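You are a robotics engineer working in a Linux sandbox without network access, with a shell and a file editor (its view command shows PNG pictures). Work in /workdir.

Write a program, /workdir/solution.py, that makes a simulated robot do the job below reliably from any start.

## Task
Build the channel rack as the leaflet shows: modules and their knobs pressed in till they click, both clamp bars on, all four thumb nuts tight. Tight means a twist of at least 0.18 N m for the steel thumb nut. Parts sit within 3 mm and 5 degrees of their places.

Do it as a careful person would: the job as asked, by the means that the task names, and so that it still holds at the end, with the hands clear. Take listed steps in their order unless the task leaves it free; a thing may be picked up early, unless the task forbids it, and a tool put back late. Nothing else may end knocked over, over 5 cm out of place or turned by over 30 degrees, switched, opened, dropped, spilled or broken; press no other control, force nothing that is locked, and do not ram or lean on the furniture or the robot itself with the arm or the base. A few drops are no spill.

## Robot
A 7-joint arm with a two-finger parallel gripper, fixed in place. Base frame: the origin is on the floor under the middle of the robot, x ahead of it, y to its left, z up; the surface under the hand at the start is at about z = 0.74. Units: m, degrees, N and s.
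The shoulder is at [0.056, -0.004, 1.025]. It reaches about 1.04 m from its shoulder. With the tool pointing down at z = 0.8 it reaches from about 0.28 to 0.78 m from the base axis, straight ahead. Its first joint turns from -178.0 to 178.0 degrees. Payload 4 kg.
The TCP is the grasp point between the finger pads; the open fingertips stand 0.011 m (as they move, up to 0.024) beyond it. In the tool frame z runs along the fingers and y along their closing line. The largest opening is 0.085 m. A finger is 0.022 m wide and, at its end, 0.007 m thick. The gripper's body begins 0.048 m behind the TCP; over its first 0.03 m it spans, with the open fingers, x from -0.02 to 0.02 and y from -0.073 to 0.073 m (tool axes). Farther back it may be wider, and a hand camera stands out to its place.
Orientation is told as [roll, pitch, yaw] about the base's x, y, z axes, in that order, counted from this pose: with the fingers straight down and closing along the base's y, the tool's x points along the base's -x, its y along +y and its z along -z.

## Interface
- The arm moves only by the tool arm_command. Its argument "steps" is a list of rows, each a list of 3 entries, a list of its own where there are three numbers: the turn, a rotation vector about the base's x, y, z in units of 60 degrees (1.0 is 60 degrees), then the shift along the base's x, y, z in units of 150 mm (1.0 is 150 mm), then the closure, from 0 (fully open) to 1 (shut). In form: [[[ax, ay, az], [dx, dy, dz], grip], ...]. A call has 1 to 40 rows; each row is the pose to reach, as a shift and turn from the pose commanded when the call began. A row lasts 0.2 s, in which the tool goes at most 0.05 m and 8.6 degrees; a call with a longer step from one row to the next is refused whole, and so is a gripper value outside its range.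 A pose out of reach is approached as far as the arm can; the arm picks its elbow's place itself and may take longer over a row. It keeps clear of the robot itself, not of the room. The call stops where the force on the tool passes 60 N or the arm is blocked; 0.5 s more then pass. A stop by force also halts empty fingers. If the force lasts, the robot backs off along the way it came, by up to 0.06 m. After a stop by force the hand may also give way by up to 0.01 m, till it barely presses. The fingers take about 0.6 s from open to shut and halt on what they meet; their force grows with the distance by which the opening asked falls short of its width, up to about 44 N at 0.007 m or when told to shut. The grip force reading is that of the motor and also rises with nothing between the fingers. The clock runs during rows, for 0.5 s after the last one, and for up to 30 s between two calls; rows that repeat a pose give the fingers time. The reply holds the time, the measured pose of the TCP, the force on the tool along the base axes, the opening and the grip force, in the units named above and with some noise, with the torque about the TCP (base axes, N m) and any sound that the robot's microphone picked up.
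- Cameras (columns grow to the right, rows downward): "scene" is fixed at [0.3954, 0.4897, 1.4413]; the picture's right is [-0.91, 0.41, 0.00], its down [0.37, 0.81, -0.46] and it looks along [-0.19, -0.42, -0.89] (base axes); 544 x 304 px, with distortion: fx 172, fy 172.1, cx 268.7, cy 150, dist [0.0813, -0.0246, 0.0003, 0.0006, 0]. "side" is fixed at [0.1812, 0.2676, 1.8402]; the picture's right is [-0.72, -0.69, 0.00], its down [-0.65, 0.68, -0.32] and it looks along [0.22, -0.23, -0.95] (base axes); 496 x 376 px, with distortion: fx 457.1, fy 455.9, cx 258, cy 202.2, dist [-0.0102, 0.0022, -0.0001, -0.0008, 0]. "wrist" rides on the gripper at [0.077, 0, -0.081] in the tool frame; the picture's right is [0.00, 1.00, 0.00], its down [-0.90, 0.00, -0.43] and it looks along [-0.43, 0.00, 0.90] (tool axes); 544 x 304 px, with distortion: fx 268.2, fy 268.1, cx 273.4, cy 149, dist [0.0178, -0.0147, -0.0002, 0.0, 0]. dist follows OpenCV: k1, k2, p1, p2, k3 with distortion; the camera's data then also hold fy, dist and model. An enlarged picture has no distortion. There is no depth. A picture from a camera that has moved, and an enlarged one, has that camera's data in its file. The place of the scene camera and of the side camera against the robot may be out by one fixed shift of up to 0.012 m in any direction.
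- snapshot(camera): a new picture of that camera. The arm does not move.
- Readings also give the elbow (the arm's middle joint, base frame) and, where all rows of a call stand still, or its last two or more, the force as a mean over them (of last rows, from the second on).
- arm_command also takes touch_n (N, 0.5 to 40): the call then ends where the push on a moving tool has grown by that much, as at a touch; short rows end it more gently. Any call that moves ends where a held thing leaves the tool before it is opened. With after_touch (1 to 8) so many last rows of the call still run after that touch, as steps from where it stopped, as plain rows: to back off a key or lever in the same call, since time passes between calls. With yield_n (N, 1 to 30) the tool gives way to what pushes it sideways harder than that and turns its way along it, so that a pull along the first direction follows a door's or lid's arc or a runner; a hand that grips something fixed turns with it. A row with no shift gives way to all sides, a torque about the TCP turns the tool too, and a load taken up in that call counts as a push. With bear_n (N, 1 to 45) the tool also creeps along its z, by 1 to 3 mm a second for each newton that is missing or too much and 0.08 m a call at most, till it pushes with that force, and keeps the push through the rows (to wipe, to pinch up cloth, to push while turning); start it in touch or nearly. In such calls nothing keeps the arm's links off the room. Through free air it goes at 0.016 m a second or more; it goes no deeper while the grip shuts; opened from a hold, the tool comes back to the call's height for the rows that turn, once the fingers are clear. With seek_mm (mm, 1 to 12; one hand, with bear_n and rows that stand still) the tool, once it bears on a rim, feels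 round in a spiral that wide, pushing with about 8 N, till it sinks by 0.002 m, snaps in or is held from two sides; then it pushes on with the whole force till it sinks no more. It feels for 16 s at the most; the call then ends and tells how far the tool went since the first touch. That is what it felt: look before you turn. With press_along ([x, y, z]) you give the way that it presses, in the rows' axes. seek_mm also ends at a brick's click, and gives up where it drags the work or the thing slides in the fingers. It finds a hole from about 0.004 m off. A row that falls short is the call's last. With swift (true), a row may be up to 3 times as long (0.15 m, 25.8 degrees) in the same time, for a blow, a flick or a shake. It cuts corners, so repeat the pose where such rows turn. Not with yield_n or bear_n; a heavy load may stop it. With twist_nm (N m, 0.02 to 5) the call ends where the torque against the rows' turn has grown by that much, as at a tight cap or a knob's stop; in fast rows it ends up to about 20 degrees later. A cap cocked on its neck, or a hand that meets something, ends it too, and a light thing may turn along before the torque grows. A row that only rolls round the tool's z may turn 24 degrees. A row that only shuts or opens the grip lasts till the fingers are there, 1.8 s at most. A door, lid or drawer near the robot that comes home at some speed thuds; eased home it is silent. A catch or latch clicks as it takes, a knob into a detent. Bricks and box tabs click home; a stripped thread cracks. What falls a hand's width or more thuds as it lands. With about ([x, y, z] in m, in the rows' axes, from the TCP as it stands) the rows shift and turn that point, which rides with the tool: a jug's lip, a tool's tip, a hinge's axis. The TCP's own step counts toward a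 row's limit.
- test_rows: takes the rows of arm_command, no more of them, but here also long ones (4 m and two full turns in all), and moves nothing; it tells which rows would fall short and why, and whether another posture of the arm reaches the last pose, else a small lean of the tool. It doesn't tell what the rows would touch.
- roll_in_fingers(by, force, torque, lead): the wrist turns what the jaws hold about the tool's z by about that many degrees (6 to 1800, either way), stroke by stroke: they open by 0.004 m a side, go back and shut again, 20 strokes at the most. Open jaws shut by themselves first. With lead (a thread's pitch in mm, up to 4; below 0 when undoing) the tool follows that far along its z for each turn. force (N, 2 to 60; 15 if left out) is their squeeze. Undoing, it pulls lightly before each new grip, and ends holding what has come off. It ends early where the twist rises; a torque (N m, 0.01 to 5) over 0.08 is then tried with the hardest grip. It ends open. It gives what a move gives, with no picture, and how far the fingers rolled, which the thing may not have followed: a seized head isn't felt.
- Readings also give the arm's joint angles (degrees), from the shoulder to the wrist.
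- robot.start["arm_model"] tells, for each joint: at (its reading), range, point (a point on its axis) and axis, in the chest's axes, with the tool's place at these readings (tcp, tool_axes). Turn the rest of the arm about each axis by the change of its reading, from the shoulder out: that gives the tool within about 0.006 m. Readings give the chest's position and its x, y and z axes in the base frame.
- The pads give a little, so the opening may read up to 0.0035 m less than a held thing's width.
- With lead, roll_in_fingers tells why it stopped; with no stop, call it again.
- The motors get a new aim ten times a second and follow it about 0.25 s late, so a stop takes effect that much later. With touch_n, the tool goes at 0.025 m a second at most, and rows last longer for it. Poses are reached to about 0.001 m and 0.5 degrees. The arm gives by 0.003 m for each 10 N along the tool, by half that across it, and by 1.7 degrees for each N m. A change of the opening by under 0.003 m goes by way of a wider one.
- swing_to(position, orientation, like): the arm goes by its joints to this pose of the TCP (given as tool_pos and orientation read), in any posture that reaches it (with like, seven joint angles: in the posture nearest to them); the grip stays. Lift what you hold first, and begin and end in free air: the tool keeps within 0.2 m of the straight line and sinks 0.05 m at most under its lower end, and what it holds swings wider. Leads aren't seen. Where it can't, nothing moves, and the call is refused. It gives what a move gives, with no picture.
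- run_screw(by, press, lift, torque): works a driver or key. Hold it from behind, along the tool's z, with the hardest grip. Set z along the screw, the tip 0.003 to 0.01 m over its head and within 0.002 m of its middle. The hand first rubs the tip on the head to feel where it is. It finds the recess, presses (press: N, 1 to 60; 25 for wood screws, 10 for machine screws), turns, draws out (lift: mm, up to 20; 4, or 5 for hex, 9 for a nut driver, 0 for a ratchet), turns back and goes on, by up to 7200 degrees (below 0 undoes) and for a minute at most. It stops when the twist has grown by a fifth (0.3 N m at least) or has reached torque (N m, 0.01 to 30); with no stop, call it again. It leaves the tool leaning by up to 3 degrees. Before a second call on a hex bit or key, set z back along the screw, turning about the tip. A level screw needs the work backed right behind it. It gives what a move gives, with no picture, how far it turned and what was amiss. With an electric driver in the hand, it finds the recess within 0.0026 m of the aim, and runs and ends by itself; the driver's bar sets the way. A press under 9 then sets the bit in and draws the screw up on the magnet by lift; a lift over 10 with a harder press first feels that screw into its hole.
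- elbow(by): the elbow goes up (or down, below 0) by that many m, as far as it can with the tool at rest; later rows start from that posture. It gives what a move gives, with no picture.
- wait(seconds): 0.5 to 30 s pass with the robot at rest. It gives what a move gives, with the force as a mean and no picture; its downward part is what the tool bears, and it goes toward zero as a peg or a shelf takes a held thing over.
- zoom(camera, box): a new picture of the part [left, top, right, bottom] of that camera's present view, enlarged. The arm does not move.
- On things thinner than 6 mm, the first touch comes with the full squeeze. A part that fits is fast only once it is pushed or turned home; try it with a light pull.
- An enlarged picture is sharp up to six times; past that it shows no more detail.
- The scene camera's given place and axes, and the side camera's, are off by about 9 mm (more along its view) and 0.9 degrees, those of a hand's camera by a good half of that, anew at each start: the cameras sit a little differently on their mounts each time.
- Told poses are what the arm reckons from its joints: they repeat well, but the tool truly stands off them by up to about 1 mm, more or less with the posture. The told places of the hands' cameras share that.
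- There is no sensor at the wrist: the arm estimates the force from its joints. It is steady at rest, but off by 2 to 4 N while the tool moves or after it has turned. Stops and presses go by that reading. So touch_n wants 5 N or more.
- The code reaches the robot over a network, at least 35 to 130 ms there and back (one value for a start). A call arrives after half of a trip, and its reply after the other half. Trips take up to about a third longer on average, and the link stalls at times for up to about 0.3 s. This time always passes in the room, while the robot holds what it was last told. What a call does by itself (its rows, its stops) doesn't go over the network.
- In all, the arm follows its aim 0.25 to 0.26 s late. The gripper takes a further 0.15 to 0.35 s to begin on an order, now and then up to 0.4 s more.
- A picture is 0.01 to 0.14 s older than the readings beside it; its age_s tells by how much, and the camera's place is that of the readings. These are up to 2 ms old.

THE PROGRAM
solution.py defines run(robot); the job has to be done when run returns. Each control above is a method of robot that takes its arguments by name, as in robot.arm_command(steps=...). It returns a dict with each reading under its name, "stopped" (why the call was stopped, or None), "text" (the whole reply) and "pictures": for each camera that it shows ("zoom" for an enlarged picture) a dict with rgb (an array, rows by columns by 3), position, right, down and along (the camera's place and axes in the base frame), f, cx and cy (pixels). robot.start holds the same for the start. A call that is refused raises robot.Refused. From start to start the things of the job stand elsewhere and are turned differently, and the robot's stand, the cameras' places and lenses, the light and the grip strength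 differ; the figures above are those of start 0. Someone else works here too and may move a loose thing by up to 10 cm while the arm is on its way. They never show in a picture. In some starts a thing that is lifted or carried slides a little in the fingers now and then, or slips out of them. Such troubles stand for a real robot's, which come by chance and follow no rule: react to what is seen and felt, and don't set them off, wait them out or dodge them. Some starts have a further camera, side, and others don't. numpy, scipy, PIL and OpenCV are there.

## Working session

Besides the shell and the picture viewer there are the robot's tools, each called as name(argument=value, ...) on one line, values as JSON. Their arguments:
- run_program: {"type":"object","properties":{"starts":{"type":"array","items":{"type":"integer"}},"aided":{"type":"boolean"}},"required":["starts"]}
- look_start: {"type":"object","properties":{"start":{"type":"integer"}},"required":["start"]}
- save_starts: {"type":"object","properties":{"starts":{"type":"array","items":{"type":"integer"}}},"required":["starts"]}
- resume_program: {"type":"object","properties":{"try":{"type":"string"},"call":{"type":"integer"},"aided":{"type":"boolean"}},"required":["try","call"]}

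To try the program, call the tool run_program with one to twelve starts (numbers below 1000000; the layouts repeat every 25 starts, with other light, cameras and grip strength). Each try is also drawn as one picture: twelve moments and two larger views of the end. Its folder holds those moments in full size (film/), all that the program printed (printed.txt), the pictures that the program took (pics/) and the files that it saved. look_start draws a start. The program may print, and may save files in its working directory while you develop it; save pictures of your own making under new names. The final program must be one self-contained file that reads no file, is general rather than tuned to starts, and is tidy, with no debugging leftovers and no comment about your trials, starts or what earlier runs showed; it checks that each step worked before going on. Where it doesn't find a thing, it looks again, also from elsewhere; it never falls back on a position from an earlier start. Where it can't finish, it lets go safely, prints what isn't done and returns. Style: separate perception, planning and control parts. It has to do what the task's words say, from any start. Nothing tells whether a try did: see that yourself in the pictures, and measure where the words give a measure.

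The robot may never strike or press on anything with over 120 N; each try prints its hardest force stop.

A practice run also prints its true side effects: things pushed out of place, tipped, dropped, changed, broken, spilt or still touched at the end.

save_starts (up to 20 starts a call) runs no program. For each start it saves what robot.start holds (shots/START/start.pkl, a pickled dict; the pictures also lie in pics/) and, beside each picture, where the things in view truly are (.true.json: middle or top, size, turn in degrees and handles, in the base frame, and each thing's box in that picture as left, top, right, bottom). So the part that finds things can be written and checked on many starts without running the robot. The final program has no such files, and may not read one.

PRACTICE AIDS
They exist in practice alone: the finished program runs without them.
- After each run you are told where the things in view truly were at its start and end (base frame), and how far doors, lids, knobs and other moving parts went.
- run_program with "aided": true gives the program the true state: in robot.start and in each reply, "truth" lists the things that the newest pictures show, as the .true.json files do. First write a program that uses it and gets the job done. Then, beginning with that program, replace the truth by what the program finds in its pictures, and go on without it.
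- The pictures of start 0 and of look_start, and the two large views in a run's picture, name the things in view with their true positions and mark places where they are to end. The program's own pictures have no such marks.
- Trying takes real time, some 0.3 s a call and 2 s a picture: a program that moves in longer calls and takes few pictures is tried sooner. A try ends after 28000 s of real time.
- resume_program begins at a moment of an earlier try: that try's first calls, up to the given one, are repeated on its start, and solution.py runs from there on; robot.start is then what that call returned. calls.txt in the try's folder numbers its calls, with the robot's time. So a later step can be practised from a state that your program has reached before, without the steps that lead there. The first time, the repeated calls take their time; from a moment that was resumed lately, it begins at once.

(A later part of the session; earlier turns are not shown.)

```bash
cd /workdir && cat src/40_plan.py
```

```text
@dataclass(frozen=True)
class Step:
    """One part that the leaflet names, and its spot on the rack."""
    kind: str
    x: float
    y: float
    colour: str = ""
    where: str = ""

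    def __str__(self):
        return f"{self.colour or self.where} {self.kind}"


SIDES = {"back": 1, "front": -1, "left": -1, "right": 1}
STEPS = ([Step("module", slot_x(i), 0.0, colour) for i, colour in enumerate(LEAFLET_ORDER)]
         + [Step("knob", slot_x(LEAFLET_ORDER.index(colour)), SHAFT_Y, colour) for colour in KNOB_COLOURS]
         + [Step("bar", 0.0, SIDES[side] * STUD_AT[1], where=side) for side in ("back", "front")]
         + [Step("nut", SIDES[end] * STUD_AT[0], SIDES[side] * STUD_AT[1], where=f"{side} {end}")
            for side, end in (("back", "left"), ("front", "right"), ("back", "right"), ("front", "left"))])


class Scene:
    """What is known of the table: the rack, the furniture round it, and the loose and the fitted parts."""

    SHAPES = {"module": top_points(BLOCKS["module"][[0, 2, 3]]), "bar": top_points(BLOCKS["bar"]),
              "knob": np.vstack([ring(KNOB_RADIUS), ring(5 * MM, 6)]),
              "nut": np.vstack([ring(NUT_RADIUS, 24), ring(7 * MM, 8)])}
    BULKS = {kind: fill(blocks) for kind, blocks in BLOCKS.items()}
    CASE = top_points([centred(RACK)] + [centred((6 * MM, 6 * MM, 0), x, y, STUD_HEIGHT)
                                         for x, y in corners(-STUD_AT, STUD_AT)], 7 * MM)
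    BOARD = top_points([centred((*LEAFLET, 0), y=LEAFLET[1] / 2)], 12 * MM)
    RIM = np.vstack([rectangle(*(TRAY[:2] - inset), step=3 * MM, trim=0.0)[:, :3] for inset in (0.0, 2 * TRAY_WALL)])
    FLOOR = top_points([centred(TRAY, top=TRAY_FLOOR - TRAY[2])], 12 * MM)
    WOOD = top_points([centred(REST, top=REST[2])]
                      + [centred(BATTEN, x, top=REST[2] + BATTEN[2]) for x in (-BATTEN_X, BATTEN_X)])

    def __init__(self, rack):
        self.rack = rack
        self.leaflet = self.rest = self.room = None
        self.trays, self.loose, self.fitted = [], [], {}

    @property
    def table(self):
        return self.rack[2, 3] - RACK[2]

    @property
    def back(self):
        """The bearing from the rack's front to its back."""
        return yaw_of(self.rack) + 90.0

    def on_tray(self, point):
        return any((np.abs(apply(inverse(tray), point)[:2]) < TRAY[:2] / 2).all() for tray in self.trays)

    def surface(self, frame):
        """The height of the table, or of a tray's floor, under a pose."""
        return self.table + TRAY_FLOOR * self.on_tray(frame[:3, 3])

    def standing(self, kind, frame):
        """The pose of a part that stands as loose parts do at the given spot: a bar on its rest, the others upright."""
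        height = self.table + BAR_REST_HEIGHT if kind == "bar" else self.surface(frame) + HEIGHT[kind]
        return upright((*frame[:2, 3], height), yaw_of(frame))

    def stands(self, kind, frame):
        """Whether a part at that pose stands so."""
        spots = apply(frame, [(side * STUD_AT[0], 0, 0) for side in (-1, 1)] if kind == "bar" else [(0, 0, 0)])
        error = np.abs(spots[:, 2] - self.standing(kind, frame)[2, 3]).max()
        return tilt_of(frame) < 12.0 and error < (4 if kind == "bar" else 5) * MM

    def place(self, step):
        """Where a step's part belongs."""
        return self.rack @ shift(step.x, step.y, FITTED_HEIGHT[step.kind])

    def outline(self):
        """The rack's outline with what is fitted so far."""
        modules, knobs = ([LEAFLET_ORDER.index(step.colour) for step in self.fitted if step.kind == kind]
                          for kind in ("module", "knob"))
        return rack_outline(modules, knobs, [SIDES[step.where] for step in self.fitted if step.kind == "bar"])

    def parts(self):
        return self.loose + list(self.fitted.values())

    def unaccounted(self, kind):
        """The colours of the parts of a kind that are neither fitted nor known to lie somewhere."""
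        colours = [step.colour for step in STEPS if step.kind == kind]
        for thing in self.parts():
            if thing.kind == kind:
                colours.remove(thing.colour)
        return colours

    def obstacles(self, without=None):
        foot = self.leaflet
        if foot is None:
            foot = self.rack @ shift(0.0, 0.11, -RACK[2]) @ turn("x", LEAFLET_SLOPE)
        prop = foot @ shift(y=LEAFLET[1]) @ turn("x", -2 * LEAFLET_SLOPE)
        clouds = [apply(self.rack, self.CASE), apply(foot, self.BOARD), apply(prop, self.BOARD)]
        clouds += [apply(tray, self.RIM) for tray in self.trays]
        clouds += [] if self.rest is None else [apply(self.rest, self.WOOD)]
        clouds += [apply(thing.pose, (self.BULKS if thing.fallen else self.SHAPES)[thing.kind])
                   for thing in self.parts() if thing is not without]
        return np.vstack(clouds)

    def relief(self):
        return Relief(self.table, np.vstack([self.obstacles()] + [apply(tray, self.FLOOR) for tray in self.trays]))


def clearance(frame, blocks, points, enough=0.05):
    """The least distance from the boxes, held at `frame`, to the points; below 0 where they overlap."""
    local = apply(inverse(frame), points)
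    least = enough
    for low, high in blocks:
        gaps = np.maximum(low - local, local - high)
        gaps = gaps[gaps.max(axis=1) < least]
        if len(gaps):
            least = min(least, (np.linalg.norm(np.maximum(gaps, 0), axis=1) + np.minimum(gaps.max(axis=1), 0)).min())
    return float(least)


def bottom(frame, blocks):
    """The height of the lowest corner of the boxes, held at `frame`."""
    return float(frame[2, 3] + (blocks * frame[2, :3]).min(axis=1).sum(axis=1).min())


def nearby(points, position, radius):
    return points[np.abs(points[:, :2] - position[:2]).max(axis=1) < radius]


def eased(seconds):
    """Shares of the way, one for each row, that start and end gently."""
    count = max(1, int(np.ceil(seconds * np.pi / 2 / ROW_SECONDS)))
    return (1 - np.cos(np.pi * np.arange(1, count + 1) / count)) / 2


def between(start, goal, shares):
    way = goal[:3, 3] - start[:3, 3]
    rotation = Rotation.from_matrix(goal[:3, :3] @ start[:3, :3].T).as_rotvec()
    return [pose(Rotation.from_rotvec(rotation * share).as_matrix() @ start[:3, :3], start[:3, 3] + way * share)
            for share in shares]


def spaced(start, rows):
    """The rows, with more put in wherever a step is longer than a row may be."""
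    out = []
    for last, row in zip([start] + rows, rows):
        count = 1 + int(max(np.linalg.norm(row[:3, 3] - last[:3, 3]) / 0.048, angle_between(last, row) / 8.3))
        out += between(last, row, np.arange(1, count + 1) / count)
    return out


def straight(start, goal, speed, spin):
    """Rows along the straight line between two poses."""
    seconds = max(np.linalg.norm(goal[:3, 3] - start[:3, 3]) / speed, angle_between(start, goal) / spin)
    return between(start, goal, eased(seconds))


@dataclass
class Load:
    """A part in the fingers, its pose in the tool frame and its width between the pads.

    The part's own pose stays that of the spot it was taken from.
    """
    thing: Thing
    seat: np.ndarray
    width: float


@dataclass
class Grip:
    """A planned grasp: the tool's pose, and the part's seat and width between the shut pads.

    A direct grip lets the part be fitted without a new grasp.
    """
    tool: np.ndarray
    seat: np.ndarray
    width: float
    direct: bool = False


def standing_grasps(thing, azimuth):
    """Every way to take a standing part, as (cost, grip)."""
    if thing.kind == "module":
        ways = [(cost, thing.pose, shift(0.0, HANDLE_Y, 3 * MM) @ turn("z", heading), HANDLE[0 if heading % 180 else 1])
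                for cost, heading in ((0.0, 90), (8.0, -90), (6.0, 0), (6.0, 180))]
    elif thing.kind == "bar":
        foot = shift(z=1.5 * MM - BAR[2])
        ways = [(abs(x) / (4 * MM) + abs(roll) / 2, thing.pose @ foot @ turn("x", roll) @ inverse(foot),
                 foot @ shift(x, 0.0, abs(roll) * 0.15 * MM) @ turn("z", heading), BAR[1])
                for x in (0.0, -SLOT_PITCH / 2, SLOT_PITCH / 2) for heading in (0, 180) for roll in range(-12, 13, 6)]
    else:
        depths, width = ((13.0, 8.0), 2 * KNOB_RADIUS) if thing.kind == "knob" else ((11.0, 5.0), 2 * NUT_RADIUS)
        ways = [(abs(heading) / 60 + abs(x) + 1.5 * (depths[0] - depth), upright(thing.pose[:3, 3], azimuth),
                 turn("z", heading) @ shift(x * MM, 0.0, -depth * MM), width)
                for heading in range(-150, 151, 10) for x in (0.0, -3.0, 3.0, -5.0, 5.0) for depth in depths]
    for (cost, part, pinch, width), lean in itertools.product(ways, range(-45, 46, 5)):
        corner = np.clip(lean / 20, -1, 1) * 6 * MM
        lift = (FINGER_HALF_WIDTH - abs(corner)) * abs(np.sin(np.radians(lean)))
        hand = pinch @ hand_pose((0.0, 0.0, lift), 0.0, lean) @ shift(corner, 0.0, -fingertip(width))
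        yield cost + abs(lean) / (3 if lean > 0 else 2), Grip(part @ hand, inverse(hand), width)


def pinches(thing):
    """Where the pads can hold a part however it lies, as (cost, middle, closing line, width) in its own frame."""
    x, y, z = np.eye(3)
    if thing.kind == "module":
        handle = (0.0, HANDLE_Y, 13 * MM)
        return ([(0.0, handle, x, HANDLE[0]), (0.0, handle, y, HANDLE[1])]
                + [(4.0, MM * np.array([0, along, down]), x, MODULE_BODY[0])
                   for along, down in ((-35, -20), (-35, -38), (0, -20), (0, -38), (30, -20))]
                + [(4.0, (side * 8 * MM, -3 * MM, -MODULE_HEIGHT / 2), z, MODULE_HEIGHT) for side in (-1, 1)])
    if thing.kind == "bar":
        return [(abs(along) / 6, (along * MM, 0.0, -BAR[2] / 2), line, width) for line, width in ((y, BAR[1]), (z, BAR[2]))
                for along in np.r_[np.arange(-63.0, 64.0, 10.5), -164.0, -154.0, 154.0, 164.0]]
    width, middle = (2 * KNOB_RADIUS, -KNOB_HEIGHT / 2) if thing.kind == "knob" else (2 * NUT_RADIUS, -KNURL_HEIGHT / 2)
    level = bearing(thing.pose[2, :2]) + 90.0
    return ([(0.0, middle * z, turn("z", level + angle)[:3, 0], width) for angle in range(0, 180, 20)]
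            + [(0.0, -HEIGHT[thing.kind] / 2 * z, z, HEIGHT[thing.kind])])


LEANS = np.arange(-30.0, 61.0, 10.0)
SELF_RIGHTING = 26.0  # a part that is set down with no more tilt than this stands up by itself


def lean_cost(lean):
    return abs(lean) / 30 + 0.2 * max(abs(lean - 10.0) - 30.0, 0.0)


def stances(thing, seat):
    """The attitudes in which a hand that heads along x can set down a fallen part, as (cost, pose), best first.

    A part that is held by its top and bottom can only be put down as it lay; a bar can be rolled over.
    """
    sideways = abs(seat[1, 2]) > 0.7
    up = (thing.pose @ inverse(seat))[2, :3] if sideways else seat[:3, 2]
    exact = np.degrees(np.arctan2(up[0], -up[2]))
    roll = -45.0 * np.sign(seat[1, 2]) if sideways and thing.kind == "bar" else 0.0
    leans = np.r_[np.clip(exact, LEANS[0], LEANS[-1]), [] if sideways or thing.kind == "bar" else LEANS]
    options = []
    for lean in leans:
        attitude = pose((turn("x", roll) @ hand_pose((0.0, 0.0, 0.0), 0.0, lean) @ seat)[:3, :3])
        tilt = tilt_of(attitude)
        options.append((0.25 * tilt + 12.0 * (tilt > SELF_RIGHTING) + lean_cost(lean), attitude))
    options.sort(key=lambda option: option[0])
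    return [option for option in options if option[0] < options[0][0] + 6.0]


def fallen_grasps(thing, floor):
    """Every way to take a fallen part with the pads about level, as (cost, grip). Those that right it cost least."""
    bulk = apply(thing.pose, Scene.BULKS[thing.kind]) if thing.kind in ("module", "bar") else np.zeros((0, 3))
    for (cost, middle, line, width), side, lean in itertools.product(pinches(thing), (1, -1), LEANS):
        across = side * thing.pose[:3, :3] @ line
        if abs(across[2]) > 0.4:
            continue
        pinch = upright(apply(thing.pose, middle), bearing(across) - 90.0) @ turn("x", np.degrees(np.arcsin(across[2])))
        hand = hand_pose((0.0, 0.0, 0.0), 0.0, lean)
        cost += stances(thing, inverse(pinch @ hand) @ thing.pose)[0][0] + lean_cost(lean) + 10.0 * abs(across[2])
        rolls, depths = ((0, 12, -12), (4.0, 1.0, -2.0)) if thing.kind == "bar" else ((0,), (8.0, 5.0, 2.0))
        for roll, depth, x in itertools.product(rolls, depths, (0.0, -5.0, 5.0)):
            reach = hand @ shift(x * MM, 0.0, depth * MM - fingertip(width))
            tool = pinch @ turn("x", roll) @ reach
            if (bottom(tool, finger_blocks(width)) > floor + 0.5 * MM
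                    and clearance(pinch @ reach, hand_blocks(width + 3 * MM), bulk, 2 * MM) > 1.0 * MM):
                yield cost + abs(roll) / 3 + 0.8 * (depths[0] - depth) + 0.3 * abs(x), Grip(tool, inverse(pinch @ reach) @ thing.pose, width)


class Planner:
    """Chooses views, grasps and routes that the arm can reach and that clear the scene."""

    SPEED, SPIN = 0.22, 40.0
    HOVER, GAP = 80 * MM, 14 * MM
    SIDESTEPS = np.vstack([np.zeros(3), ring(35 * MM, 8)])

    def __init__(self, kinematics, scene):
        self.kinematics, self.scene = kinematics, scene
        self.cruise = 92 * MM
        self.failed_grips = []

    def arc(self, start, goal, wrist_angle, pace):
        """Rows that swing the tool round the arm's column without winding the last joint past its stop.

        A hand that leans far straightens up while it turns, or else the wrist would turn over.
        """
        def polar(tool):
            azimuth = self.kinematics.azimuth(tool[:3, 3])
            radius = np.linalg.norm(tool[:2, 3] - self.kinematics.column)
            lean = to_twist(turn("z", -yaw_of(tool)) @ tool @ turn("x", 180.0))[3:]
            return np.r_[azimuth, radius, tool[2, 3], wrap(yaw_of(tool) - azimuth), np.degrees(lean)]

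        first, last = polar(start), polar(goal)
        first[3] = wrist_angle + wrap(first[3] - wrist_angle)
        way = last - first
        excess = min(abs(way[3]) / 60.0, 1.0) * max(np.linalg.norm(first[4:] + way[4:] / 2) - 20.0, 0.0)
        length = np.linalg.norm([np.radians(way[0]) * max(first[1], last[1]), way[1], way[2]])
        angle = np.hypot(way[0] + way[3], np.linalg.norm(way[4:]) + 2 * excess)
        rows = []
        for share in eased(max(length / self.SPEED, angle / self.SPIN) / pace):
            azimuth, radius, height, twist, *lean = first + share * way
            lean = unit(np.array(lean)) * max(np.linalg.norm(lean) - excess * np.sin(np.pi * share), 0.0)
            rows.append(upright((*self.kinematics.column, height), azimuth) @ upright((radius, 0.0, 0.0), twist)
                        @ from_twist(np.r_[0.0, 0.0, 0.0, np.radians(lean)]) @ turn("x", 180.0))
        return rows

    def gauge(self, opening, load):
        """Two functions of the tool's pose: the room round the hand and its load, and the height of their lowest point."""
        points = self.scene.obstacles(load and load.thing)
        bodies = [(np.eye(4), hand_blocks(opening))] + ([(load.seat, BLOCKS[load.thing.kind])] if load else [])

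        def room(tool):
            near = nearby(points, tool[:3, 3], 0.4)
            return min(clearance(tool @ seat, blocks, near) for seat, blocks in bodies)

        return room, lambda tool: min(bottom(tool @ seat, blocks) for seat, blocks in bodies)

    def route(self, start, wrist_angle, goal, opening, load=None):
        """The lowest rows that go up, across and down to the goal clear of everything, or None.

        The way across lies higher than a module stands, since loose parts may have been moved.
        """
        room, lowest = self.gauge(opening, load)
        pace = 0.7 if load else 1.0
        cruise = self.scene.table + self.cruise if apart(start, goal) > 0.03 else 0.0

        def gate(tool, height, sidesteps):
            least = min(room(tool), 10 * MM) - 2 * MM
            for sidestep in sidesteps:
                end = self.kinematics.drawn_in(shift(*sidestep) @ raised(tool, max(height - tool[2, 3], 0.0)))
                if room(end) > 20 * MM and all(room(way) > least for way in between(tool, end, np.linspace(0.1, 0.9, 9))):
                    return end
            return None

        low, high = sorted((start[2, 3], goal[2, 3]))
        heights = [low] + list(high + np.array([0.0, 0.02, 0.04, 0.07, 0.1, 0.14, 0.2, 0.28]))
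        for sidesteps, height in itertools.product((self.SIDESTEPS[:1], self.SIDESTEPS), heights):
            ends = [gate(tool, height, sidesteps) for tool in (start, goal)]
            if any(end is None for end in ends):
                continue
            across = [self.kinematics.drawn_in(tool) for tool in self.arc(*ends, wrist_angle, pace)]
            if all(lowest(tool) > cruise and room(tool) > 19 * MM for tool in ends + across[::2]):
                up, down = (straight(a, b, self.SPEED * pace, self.SPIN) for a, b in ((start, ends[0]), (ends[1], goal)))
                return spaced(start, up + across + down)
        return None

    def stages(self, start, goal, opening, load):
        """Postures, near each other, that lead from one posture to another clear of everything."""
        room, lowest = self.gauge(opening, load)
        tool, _ = self.kinematics.forward(start)
        least, height = min(room(tool), 0.04) - 5 * MM, min(lowest(tool), self.scene.table + 0.12) - 5 * MM
        for first in ((1, 1, 1, 1, 1, 1, 1), (0, 1, 0, 1, 0, 0, 0), (1, 1, 1, 1, 0, 0, 0), (0, 0, 0, 0, 1, 1, 1)):
            via = np.where(first, goal, start)
            legs = ((start, via), (via, goal))
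            tools = [self.kinematics.forward(joints)[0] for a, b in legs for joints in np.linspace(a, b, 30)]
            if all(room(tool) > least and lowest(tool) > height for tool in tools):
                return [joints for a, b in legs for joints in np.linspace(a, b, 1 + int(np.ceil(np.abs(b - a).max() / 45)))[1:]]
        return []

    def recess(self, tool):
        """A high pose over the same side of the table, at which the arm is at ease."""
        azimuth = np.clip(self.kinematics.azimuth(tool[:3, 3]), -120.0, 120.0)
        return upright((*self.kinematics.column, 0.0), azimuth) @ hand_pose((0.42, 0.0, self.scene.table + 0.36), 0.0)

    def usable(self, tool, opening, margin=20 * MM, without=None):
        return (self.kinematics.spans(tool) and self.kinematics.posture(tool) is not None
                and clearance(tool, hand_blocks(opening), self.scene.obstacles(without)) > margin)

    def view(self, target, distance, headings, slants, opening):
        """The first of the given viewing poses that the arm can take, or None."""
        poses = [viewing_pose(target, distance, heading, slant) for slant in slants for heading in headings]
        poses.sort(key=lambda tool: apart(tool, self.kinematics.drawn_in(tool)) > 0.02)
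        return next((tool for tool in poses if self.kinematics.at_ease(tool) and self.usable(tool, opening)), None)

    def room_for_hand(self, tool, opening, points):
        """The room round the fingers, up to 6 mm, on the way down to a pose; the body needs 4 mm more."""
        stops = [raised(tool, height) for height in np.linspace(0.0, self.HOVER, 5)]
        if not all(self.kinematics.spans(stop) for stop in stops):
            return -1.0
        fingers, body = finger_blocks(opening), body_blocks(opening)
        if bottom(tool, body) < self.scene.table + TRAY_FLOOR + 8 * MM:
            return -1.0
        return min(min(clearance(stop, fingers, points, 6 * MM), clearance(stop, body, points, 10 * MM) - 4 * MM)
                   for stop in stops)

    def delivery(self, kind, seat, width, place, points):
        """The part's pose at its place, turned as its symmetry allows so that the hand fits there, or None."""
        if kind in ("knob", "nut"):
            natural = self.scene.back - yaw_of(place @ inverse(seat))
            turns = natural + np.array([0.0, 20.0, -20.0, 45.0, -45.0, 90.0, -90.0])
        else:
            turns = (0.0, 180.0) if kind == "bar" else (0.0,)
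        for angle in turns:
            tool = place @ turn("z", angle) @ inverse(seat)
            if self.room_for_hand(tool, width + 8 * MM, points) > 1.0 * MM and self.kinematics.posture(tool) is not None:
                return place @ turn("z", angle)
        return None

    def grasp(self, thing, place, moved=None):
        """The best reachable grip that leaves room round the hand, or None. `moved` stands in for the part as it lies now."""
        obstacles, thing = self.scene.obstacles(thing), moved or thing
        points, points_there = (nearby(obstacles, frame[:3, 3], 0.35) for frame in (thing.pose, place))
        close, best, least = nearby(points, thing.pose[:3, 3], 0.12), None, np.inf
        options = (fallen_grasps(thing, self.scene.surface(thing.pose)) if thing.fallen
                   else standing_grasps(thing, self.kinematics.azimuth(thing.pose[:3, 3])))
        for cost, grip in sorted(options, key=lambda option: option[0]):
            if cost >= least:
                break
            room = clearance(grip.tool, finger_blocks(grip.width), close, 6 * MM)
            if room >= 1.0 * MM and cost + 2.0 * (6.0 - room / MM) < least:
                room = min(room, self.room_for_hand(grip.tool, grip.width + self.GAP, points))
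            cost += 2.0 * (6.0 - room / MM)
            cost += 12.0 * sum(apart(grip.tool, failed) < 12 * MM and angle_between(grip.tool, failed) < 25.0
                               for failed in self.failed_grips)
            posture = self.kinematics.posture(grip.tool) if room >= 1.0 * MM and cost < least else None
            if posture is None:
                continue
            grip.direct = not thing.fallen and self.delivery(thing.kind, grip.seat, grip.width, place, points_there) is not None
            cost += 0.8 * max(30.0 - posture[5], 0.0) + (0.0 if grip.direct else 15.0)
            if cost < least:
                best, least = grip, cost
        return best

    def pull(self, thing, place):
        """Two tool poses between which the shut fingers, pressing on a bar, draw it to where it can be grasped; or None."""
        points, slides = nearby(self.scene.obstacles(thing), thing.pose[:3, 3], 0.45), []
        middle = apply(thing.pose, SOLIDS["bar"].middle)
        top = upright((*middle[:2], apply(thing.pose, SOLIDS["bar"].vertices)[:, 2].max()), yaw_of(thing.pose))
        for frame, way in itertools.product((top, top @ turn("z", 180.0)), np.arange(8.0, 70.0, 5.0) * MM):
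            end = frame @ shift(BAR[0] / 2 + way)
            jut = abs(apply(inverse(self.scene.rack), end[:3, 3])[0]) - RACK[0] / 2
            if jut > 10 * MM and clearance(end, [centred((way, 10 * MM, 8 * MM), -way / 2, top=6 * MM)], points) > 2 * MM:
                slides.append((abs(jut - 30 * MM), shift(*way * frame[:3, 0])))
        slides = [slide for _, slide in sorted(slides, key=lambda option: option[0])[:6]]
        slide = next((slide for slide in slides if self.grasp(thing, place, replace(thing, pose=slide @ thing.pose))), None)
        ways = itertools.product((0, -4, 4), (0, 75, -75, 150, -150), (35, 50), (90, 270)) if slide is not None else ()
        for aside, along, lean, heading in ways:
            tool = top @ hand_pose((along * MM, aside * MM, 0.0), heading, lean) @ shift(FINGER_HALF_WIDTH, 0.0, -fingertip(0.0))
            if all(self.room_for_hand(stop, 0.0, points) > 1.0 * MM and self.kinematics.posture(stop) is not None
                   for stop in (tool, slide @ tool)):
                return tool, slide @ tool
        return None

    @contextlib.contextmanager
    def trying(self, tool):
        """Counts a grasp as failed unless the block runs to its end, so that the next choice differs."""
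        self.failed_grips.append(tool)
        yield
        self.failed_grips.pop()

    def nut_grip(self, nut, heading):
        """Tool pose that stands squarely on the axis of a nut, with the pads round its knurl."""
        return hand_pose(nut[:3, 3] + (fingertip(2 * NUT_RADIUS) - KNURL_HEIGHT + MM) * UP, heading)

    def sweep(self, nut, opening, without):
        """The first heading and the angle of the longest clockwise stroke that clears the scene, or None."""
        points = nearby(self.scene.obstacles(without), nut[:3, 3], 0.35)
        headings = self.kinematics.azimuth(nut[:3, 3]) + np.arange(147.0, -148.0, -21.0)
        tools = [self.nut_grip(nut, heading) for heading in headings]
        rooms = [-1.0 if self.kinematics.posture(tool) is None else self.room_for_hand(tool, opening, points)
                 for tool in tools]
        for count in (9, 7, 5, 4):
            firsts = sorted(range(len(headings) - count + 1), key=lambda i: abs(2 * i + count - len(headings)))
            for first in firsts:
                if min(rooms[first:first + count]) > 1.0 * MM:
                    return headings[first], 21.0 * (count - 1)
        return None

    def free_places(self, load):
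        """Poses of the load, as upright as the hand can hold it, on a tray or the plain table, as (cost, pose)."""
        thing, scene = load.thing, self.scene
        attitudes = stances(thing, load.seat) if thing.fallen else [(0.0, turn("z", -yaw_of(inverse(load.seat))))]
        attitudes = [(cost, raised(attitude, -apply(attitude, SOLIDS[thing.kind].vertices)[:, 2].min()))
                     for cost, attitude in attitudes]
        if thing.kind == "bar":
            attitude = turn("z", -yaw_of(attitudes[0][1])) @ attitudes[0][1]
            spots = itertools.product(np.arange(-30.0, 31.0, 10.0) * MM, (-BAR_REST_Y, BAR_REST_Y), (0.0, 180.0))
            for x, y, way in spots if scene.rest is not None else ():
                place = scene.rest @ upright((x, y, BAR_REST_HEIGHT - BAR[2]), way) @ attitude
                yield abs(x) + abs(wrap(yaw_of(place) - yaw_of(thing.pose))) / 1000, place
            return
        spine, radius = ([(0, y, 0) for y in (-0.04, 0, 0.04)], 0.03) if thing.kind == "module" else ([(0, 0, 0)], 0.022)
        twists = (0.0, 45.0, -45.0, 90.0, -90.0, 135.0, -135.0)
        for x, y in itertools.product(np.arange(-0.54, 0.541, 0.02), np.arange(-0.2, 0.201, 0.02)):
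            spot = apply(scene.rack, (x, y, TRAY_FLOOR - RACK[2]))
            reach, on_tray = np.linalg.norm(spot[:2] - self.kinematics.column), scene.on_tray(spot)
            if not 0.38 < reach < 0.7 or not (on_tray or scene.room.at(spot[None])[0] > radius):
                continue
            for twist, (cost, attitude) in itertools.product(twists, attitudes):
                place = upright(spot, self.kinematics.azimuth(spot) + twist) @ attitude
                if on_tray or scene.room.at(apply(place, spine)).min() > radius:
                    yield cost / 30 + apart(place, thing.pose) + abs(twist) / 900 + max(reach - 0.58, 0.0) * 3, place

    def resting_place(self, load, home):
        """A clear place within easy reach to set the load down, as the part's pose there, or None."""
        thing, scene = load.thing, self.scene
        points = scene.obstacles(thing)
        column = BLOCKS[thing.kind] + [[0, 0, -1], [0, 0, 1]]
        for _, place in sorted(self.free_places(load), key=lambda option: option[0]):
            tool, stood = place @ inverse(load.seat), replace(thing, pose=scene.standing(thing.kind, place), fallen=False)
            if thing.kind == "bar":
                higher = points[points[:, 2] > stood.pose[2, 3] - BAR[2] / 2]
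                if (clearance(stood.pose, column, higher) > 8 * MM and self.kinematics.posture(tool) is not None
                        and self.room_for_hand(tool, load.width + 9 * MM, points) > 1.0 * MM):
                    return place
            elif (clearance(stood.pose, column, nearby(points, place[:3, 3], 0.1)) > 15 * MM
                  and clearance(tool, hand_blocks(load.width + 12 * MM), nearby(points, place[:3, 3], 0.35)) > 8 * MM
                  and self.room_for_hand(tool, load.width + 12 * MM, nearby(points, place[:3, 3], 0.35)) > 5 * MM
                  and all(self.kinematics.at_ease(raised(tool, height)) for height in (0.0, self.HOVER))):
                grip = self.grasp(thing, home, stood)
                if grip is not None and grip.direct:
                    return place
        return None
```

```bash
cd /workdir && cat src/50_arm.py src/70_build.py
```

```text
# ======================================================================================
# Control
# ======================================================================================


class Trouble(Exception):
    """A step did not come out as planned; the caller looks again and retries."""


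class Mislaid(Trouble):
    """A part does not lie as it was thought to."""

    def __init__(self, message, thing):
        super().__init__(message)
        self.thing = thing


class Impasse(Exception):
    """The job can't be taken any further."""


class Arm:
    """Moves the tool to poses in the frame that the hand camera measures in."""

    STRAIGHT_DOWN = np.diag([-1.0, 1.0, -1.0])
    MOST_ROWS, ROLL_STEP = 40, 22.0
    GIVE = 0.42 * MM  # how far the commanded pose runs ahead for each newton of push

    def __init__(self, robot):
        self.robot = robot
        self.kinematics = Kinematics(robot.start)
        self.closure = 0.0
        self.bias = np.zeros(3)
        self.sounds = ""
        self.read(robot.start)
        self.commanded = self.told.copy()

    def read(self, reply):
        rotation = Rotation.from_euler("xyz", reply["orientation"], degrees=True).as_matrix()
        self.told = pose(rotation @ self.STRAIGHT_DOWN, reply["tool_pos"])
        self.force = np.array(reply.get("mean force", reply["wrist_force"]), float)
        self.opening = float(reply["gripper_width"])
        self.joints = np.array(reply["joint angles"], float)
        self.stopped = reply["stopped"]
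        self.text = reply["text"]
        self.sounds += " " + str(reply.get("heard", ""))

    @property
    def pose(self):
        return shift(*-self.bias) @ self.told

    @property
    def aim(self):
        return shift(*-self.bias) @ self.commanded

    def follow(self, poses, **options):
        """Runs one row for each pose. Returns whether all of them ran."""
        while poses:
            told = [shift(*self.bias) @ tool for tool in poses[:self.MOST_ROWS]]
            told = told[:1] + list(itertools.takewhile(lambda tool: angle_between(self.commanded, tool) < 172.0, told[1:]))
            poses = poses[len(told):]
            turns = Rotation.from_matrix([tool[:3, :3] @ self.commanded[:3, :3].T for tool in told])
            rows = [[(rotation / 60).tolist(), ((tool[:3, 3] - self.commanded[:3, 3]) / 0.15).tolist(), self.closure]
                    for tool, rotation in zip(told, turns.as_rotvec(degrees=True))]
            try:
                self.read(self.robot.arm_command(steps=rows, **options))
            except self.robot.Refused as refusal:
                raise Trouble(f"the move was refused ({refusal})") from refusal
            if self.stopped or "out of reach" in self.text:
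                self.commanded = self.nearest_on(self.commanded, told[-1])
                return False
            self.commanded = told[-1]
            if "bear_n" in options:
                self.commanded = raised(self.told, -self.GIVE * options["bear_n"])
        return True

    def settle(self):
        """In free air: takes the measured pose for the commanded one if the two have come apart."""
        self.commanded = self.nearest_on(self.commanded, self.commanded)

    def nearest_on(self, start, end):
        """Where the commanded pose is left when the tool halts on its way along a line."""
        way = unit(end[:3, 3] - start[:3, 3])
        spot = pose(end[:3, :3], end[:3, 3] + way * ((self.told[:3, 3] - end[:3, 3]) @ way))
        close = np.linalg.norm(spot[:3, 3] - self.told[:3, 3]) < 1.5 * MM and angle_between(spot, self.told) < 1.0
        return spot if close else self.told.copy()

    def move(self, goal, speed=0.12, spin=25.0, **options):
        return self.follow(straight(self.aim, goal, speed, spin), **options)

    def feel(self, goal, force, speed=0.025):
        """Goes toward the goal till the tool meets that force. Returns how far above the goal it ended."""
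        count = max(1, int(np.ceil(np.linalg.norm(goal[:3, 3] - self.aim[:3, 3]) / (speed * ROW_SECONDS))))
        self.follow(between(self.aim, goal, np.arange(1, count + 1) / count) + [goal], touch_n=force)
        return self.pose[2, 3] - goal[2, 3]

    def hold(self, rows, **options):
        return self.follow([self.aim] * rows, **options)

    def seek(self, radius, force):
        """Bears down and feels round for a hole, then lets the push go."""
        self.hold(2, bear_n=force, seek_mm=radius / MM, press_along=[0.0, 0.0, -1.0])
        self.move(self.pose)

    def roll(self, goal, **options):
        """Sets the tool on the goal's axis, then rolls it round that axis to the goal."""
        angle = wrap(yaw_of(goal) - yaw_of(self.aim))
        count = int(np.ceil(abs(angle) / self.ROLL_STEP))
        return self.follow([goal @ turn("z", rest) for rest in np.linspace(angle, 0.0, count + 1)], **options)

    def prepare_opening(self, width):
        """Sets the opening that the fingers take during the next move."""
        self.closure = float(np.clip(1.0 - width / FULL_OPENING, 0.0, 1.0))

    def set_opening(self, width):
        self.prepare_opening(width)
        self.hold(2)

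    def swing(self, target, joints):
        """Goes by the joints to the target, in the given posture."""
        goal = shift(*self.bias) @ target
        angles = Rotation.from_matrix(goal[:3, :3] @ self.STRAIGHT_DOWN).as_euler("xyz", degrees=True)
        try:
            self.read(self.robot.swing_to(position=goal[:3, 3].tolist(), orientation=angles.tolist(),
                                          like=joints.tolist()))
        except self.robot.Refused:
            return False
        arrived = not self.stopped and np.linalg.norm(self.told[:3, 3] - goal[:3, 3]) < 3 * MM
        self.commanded = goal if arrived else self.told.copy()
        return arrived

    def lift_elbow(self):
        """Undoes the sideways drift of the elbow that turning moves bring about."""
        self.read(self.robot.elbow(by=0.3))

    def rest(self, seconds=0.5):
        self.read(self.robot.wait(seconds=seconds))


class HandCamera:
    """Takes enlarged, undistorted pictures with the camera on the hand."""

    WHOLE, MIDDLE, HALVES = (0, 0, 544, 304), (107, 0, 437, 186), ((0, 0, 330, 186), (214, 0, 544, 186))

    def __init__(self, arm):
        self.arm = arm
        self.correction = None
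        lens = arm.robot.start["pictures"]["wrist"]
        self.f, self.centre = lens["f"], np.array([lens["cx"], lens["cy"]])
        self.size = np.array(lens["rgb"].shape[1::-1])

    def take(self, box):
        picture = self.arm.robot.zoom(camera="wrist", box=[int(round(edge)) for edge in box])["pictures"]["zoom"]
        view = View(picture, self.arm.opening, self.correction)
        self.arm.bias = self.arm.told[:3, 3] - view.tool[:3, 3]
        return view

    def frame(self, points):
        """The closest picture that holds the given points."""
        camera = self.arm.pose @ CAMERA_MOUNT @ (np.eye(4) if self.correction is None else self.correction)
        local = apply(inverse(camera), points)
        pixels = np.clip(self.centre + self.f * local[:, :2] / np.maximum(local[:, 2:], 0.02), 0, self.size)
        half = self.size / 2 * np.clip((np.ptp(pixels, axis=0) / self.size).max(), 1 / 6, 1.0)
        middle = np.clip((pixels.min(axis=0) + pixels.max(axis=0)) / 2, half, self.size - half)
        return self.take(np.r_[middle - half, middle + half])




class Builder(Handler):
    """Fits the parts to the rack, step by step, and checks each step."""

    ATTEMPTS = 10
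    NUT_OPENING, SNUG_TWIST = 2 * NUT_RADIUS + 8 * MM, 0.26

    def __init__(self, robot):
        super().__init__(robot)
        self.nut_homes = {}

    def fetch(self, step):
        """Gets the step's part into the fingers, held so that it can be fitted."""
        for _ in range(5):
            if self.pick(self.locate(step), self.scene.place(step)).direct:
                return
            self.set_down(self.scene.place(step))
        raise Trouble("no grip on it suits its place")

    def sight(self, step, place):
        """Corrects a pose on the rack by what the camera sees of the rack from here."""
        scene = self.scene
        if step.kind == "knob":
            expected = scene.rack @ shift(step.x, 0.0, PLATE[2])
            view = self.mask(self.camera.frame(extent("knob", place, 25 * MM)))
            fit = measure(joined(dial_outline, plate_outline), view, expected, 3 * MM, (2, 2, 0.2, 0.1, 0.1, 0.3))
        else:
            expected, fit = scene.rack, self.fit_rack(self.camera.take(HandCamera.WHOLE))
        note("rack", None, fit, expected)
        if fit.support < 0.5:
            raise Trouble("the rack is not where it was seen")
        seen = fit.pose @ inverse(expected) @ place
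        return upright(seen[:3, 3], yaw_of(seen))

    def approach(self, step, height):
        """Holds the load above its place and measures both. Returns the part's pose when it is home."""
        load, scene = self.load, self.scene
        for _ in range(3):
            place = self.planner.delivery(step.kind, load.seat, load.width, scene.place(step), scene.obstacles(load.thing))
            if place is None:
                raise Trouble("there is no room for the hand at the rack")
            self.travel(raised(place, height) @ inverse(load.seat))
            if self.check_load() < 5 * MM:
                break
        home = self.sight(step, place)
        self.arm.sounds = ""
        return home

    def clicked(self):
        return "snap" in self.arm.sounds or "click" in self.arm.sounds

    def height_over(self, home):
        return (self.arm.pose @ self.load.seat)[2, 3] - home[2, 3]

    def fit_module(self, step):
        """Feeds the module in with its foot swung forward, past the connector, and presses till it clicks."""
        home = self.approach(step, MODULE_HEIGHT + 22 * MM)
        self.arm.move(raised(home, 54 * MM) @ inverse(self.load.seat), speed=0.05)
        left = self.lower(raised(home, 38 * MM), 10.0)
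        note("entered", left, self.arm.force)
        if left > 9 * MM:
            self.arm.seek(3 * MM, 10.0)
            note("sought", self.height_over(home))
            if self.height_over(home) > 49 * MM:
                raise Trouble("it does not enter its slot")
        tilted = home @ shift(0.0, -0.4 * MM, -17 * MM) @ turn("x", -2.2) @ shift(z=17 * MM)
        self.lower(raised(tilted, 20 * MM), 13.0)
        left = self.lower(raised(tilted, 7 * MM), 11.0)
        note("inner", left, self.arm.force)
        if left > 5 * MM:
            raise Trouble("it has caught in its slot")
        self.lower(raised(home, -8 * MM), 15.0)
        note("pressed", self.height_over(home), self.arm.sounds.strip(), self.arm.force)
        for _ in range(2):
            if not self.clicked() and self.height_over(home) < 4 * MM:
                self.lower(raised(home, -16 * MM), 14.0, speed=0.012)
                note("pressed harder", self.height_over(home), self.arm.sounds.strip(), self.arm.force)
        if not self.clicked():
            raise Trouble("it did not click")
        return home

    def fit_knob(self, step):
        home = self.approach(step, 40 * MM)
        self.arm.move(raised(home, 14 * MM) @ inverse(self.load.seat), speed=0.04)
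        self.lower(raised(home, -8 * MM), 7.0, speed=0.012)
        note("entered", self.height_over(home), self.arm.sounds.strip(), self.arm.force)
        if not self.clicked():
            self.arm.seek(2.5 * MM, 14.0)
            note("sought", self.height_over(home), self.arm.sounds.strip())
        if not self.clicked():
            raise Trouble("it did not click")
        return home

    def fit_bar(self, step):
        home = self.approach(step, 55 * MM)
        self.arm.move(raised(home, 28 * MM) @ inverse(self.load.seat), speed=0.04)
        self.lower(raised(home, -6 * MM), 7.0, speed=0.012)
        self.check_load()
        note("lowered", self.height_over(home), self.arm.force)
        if self.height_over(home) > 7 * MM:
            self.arm.seek(5 * MM, 10.0)
            self.check_load()
            note("sought", self.height_over(home))
        if self.height_over(home) > 7 * MM:
            raise Trouble("it does not go onto the studs")
        return home

    def fit_nut(self, step):
        """Sets the nut on its stud, where it sinks as far as the start of the thread."""
        home = self.approach(step, 45 * MM)
        self.arm.move(raised(home, 17 * MM) @ inverse(self.load.seat), speed=0.04)
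        self.lower(home, 6.0, speed=0.012)
        note("lowered", self.height_over(home), self.arm.force)
        if self.height_over(home) > 10.5 * MM:
            self.arm.seek(2.5 * MM, 10.0)
            note("sought", self.height_over(home))
        if not 3.5 * MM < self.height_over(home) < 10.5 * MM:
            raise Trouble("it does not go onto the stud")
        return raised(home, self.height_over(home))

    def fit(self, step):
        """Fits the load, lets go and looks whether it has stayed in its place."""
        thing = self.load.thing
        home = {"module": self.fit_module, "knob": self.fit_knob, "bar": self.fit_bar, "nut": self.fit_nut}[step.kind](step)
        self.let_go()
        view = self.camera.frame(extent(step.kind, home))
        radius = (0.0, 3 * MM) if step.kind == "bar" else 3 * MM
        fit = measure(outline_of(thing), view, home, radius, (2, 2, 0.3, 0.1, 0.1, 0.5))
        note("seated", thing, fit, home)
        if not self.clicked() and (fit.support < 0.5 or apart(fit.pose, home) > 2.5 * MM):
            raise Mislaid("it has not stayed in its place", thing)
        thing.pose = home if step.kind == "nut" else self.scene.place(step)
        self.scene.loose.remove(thing)
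        self.scene.fitted[step] = thing

    def gauge_nut(self, step):
        """How far a nut has still to go down its stud. The first look, before it is turned, fixes its axis."""
        nut = self.scene.fitted[step]
        self.arm.prepare_opening(self.NUT_OPENING)
        self.travel(self.planner.nut_grip(raised(nut.pose, 25 * MM), self.scene.back))
        view = self.camera.frame(extent("nut", nut.pose, 14 * MM))
        if step in self.nut_homes:
            fit = max((fit_pose([view], nut_outline, raised(self.nut_homes[step], height), (0.2, 0.2, 2, 0.01, 0.01, 0.01),
                                reaches=FINE) for height in np.arange(-1.0, 8.0) * MM), key=lambda fit: fit.support)
        else:
            fit = measure(nut_outline, view, nut.pose, 3 * MM, (3, 3, 0.01, 0.01, 0.01, 0.01))
        note("gauged", nut, fit, nut.pose)
        if fit.support < 0.6:
            self.nut_homes.pop(step, None)
            self.scene.loose.append(self.scene.fitted.pop(step))
            raise Mislaid("it is not on its stud", nut)
        return fit.pose[2, 3] - self.nut_homes.setdefault(step, raised(fit.pose, -THREAD_TRAVEL))[2, 3]

    def grip_slips(self, tool):
        """Turns on slowly with the hardest grip. The jaws ride up over a corner only if the nut stays behind."""
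        arm, openings = self.arm, []
        arm.roll(tool)
        arm.set_opening(0.0)
        for angle in np.arange(0.0, 43.0, 7.0):
            arm.roll(tool @ turn("z", angle))
            openings.append(arm.opening)
        arm.set_opening(self.NUT_OPENING)
        note("openings", np.array(openings) * 1e3)
        return np.max(openings - np.minimum.accumulate(openings)) > 0.45 * MM

    def tighten(self, step):
        """Runs the nut down, stroke by stroke, till the twist is reached and the hardest grip slips on it."""
        arm, height = self.arm, self.gauge_nut(step)
        home = self.nut_homes[step]
        sweep = self.planner.sweep(home, self.NUT_OPENING, self.scene.fitted[step])
        if sweep is None:
            raise Trouble("there is no room to turn it")
        heading, angle = sweep
        note("sweep", wrap(heading - self.scene.back), angle)
        self.travel(self.planner.nut_grip(raised(home, height + 20 * MM), heading))
        if arm.feel(self.planner.nut_grip(raised(home, height), heading), 7.0) > 3 * MM:
            raise Trouble("the fingers met something")
        tight = False
        while not tight and height > -2.5 * THREAD_PITCH:
            tool = self.planner.nut_grip(raised(home, max(height - 0.3 * MM, 0.0)), heading)
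            arm.roll(tool)
            arm.set_opening(0.0)
            if abs(arm.opening - 2 * NUT_RADIUS) > 3 * MM:
                raise Trouble("the fingers missed it")
            resisted = not arm.roll(tool @ turn("z", angle), twist_nm=self.SNUG_TWIST)
            height -= THREAD_PITCH * max(abs(wrap(heading - yaw_of(arm.aim))), 45.0) / 360.0
            arm.set_opening(self.NUT_OPENING)
            tight = resisted and self.grip_slips(tool)
        note("run down", height, tight)
        arm.move(raised(arm.aim, 30 * MM))
        if not tight or self.gauge_nut(step) > 2 * MM:
            raise Trouble("it is not tight on the bar")

    def recover(self, step, trouble, attempt):
        """Gets back to a known state after a trouble: a part that is gone is looked for, one that is held is taken anew."""
        mislaid = trouble.thing if isinstance(trouble, Mislaid) else None
        if self.load and not self.holding():
            mislaid = self.load.thing
            mislaid.pose, self.load = self.arm.pose @ self.load.seat, None
            note("LOST", mislaid, pv(mislaid.pose), pv(inverse(self.scene.rack) @ mislaid.pose), self.arm.sounds.strip()[-20:])
        self.back_off()
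        if mislaid in self.scene.loose:
            self.find_again(mislaid)
        elif self.load and (self.load.thing.fallen or attempt % 2 == 0):
            self.set_down(self.scene.place(step))

    def carry_out(self, step):
        trouble = None
        for attempt in range(self.ATTEMPTS):
            try:
                if trouble:
                    self.recover(step, trouble, attempt)
                if step not in self.scene.fitted:
                    if self.load is None:
                        self.fetch(step)
                    self.fit(step)
                if step.kind == "nut":
                    self.tighten(step)
                return
            except Trouble as error:
                trouble = error
                print(f"{step}: {trouble}")
                note("TROUBLE", step, trouble)
        raise Impasse(f"{self.ATTEMPTS} attempts failed")

    def withdraw(self):
        """Sets down what is still held and takes the hand clear of the table."""
        with contextlib.suppress(Trouble):
            if not self.holding():
                self.load = None
            self.back_off()
            if self.load:
                self.set_down(self.scene.rack)
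        with contextlib.suppress(Trouble):
            self.travel(self.planner.recess(self.scene.rack))


def run(robot):
    builder, left = Builder(robot), list(STEPS)
    try:
        builder.explore()
        save(builder, "survey")
        while left:
            builder.carry_out(left[0])
            save(builder, str(left[0]).replace(" ", ""))
            left.pop(0)
    except (Trouble, Impasse, robot.Refused) as reason:
        print(f"Stopped: {reason}.")
        builder.scene and builder.scene.room and save(builder, "fail")
    if builder.scene:
        builder.withdraw()
    print("Not done: " + ", ".join(map(str, left)) + "." if left else "The rack is built.")
```

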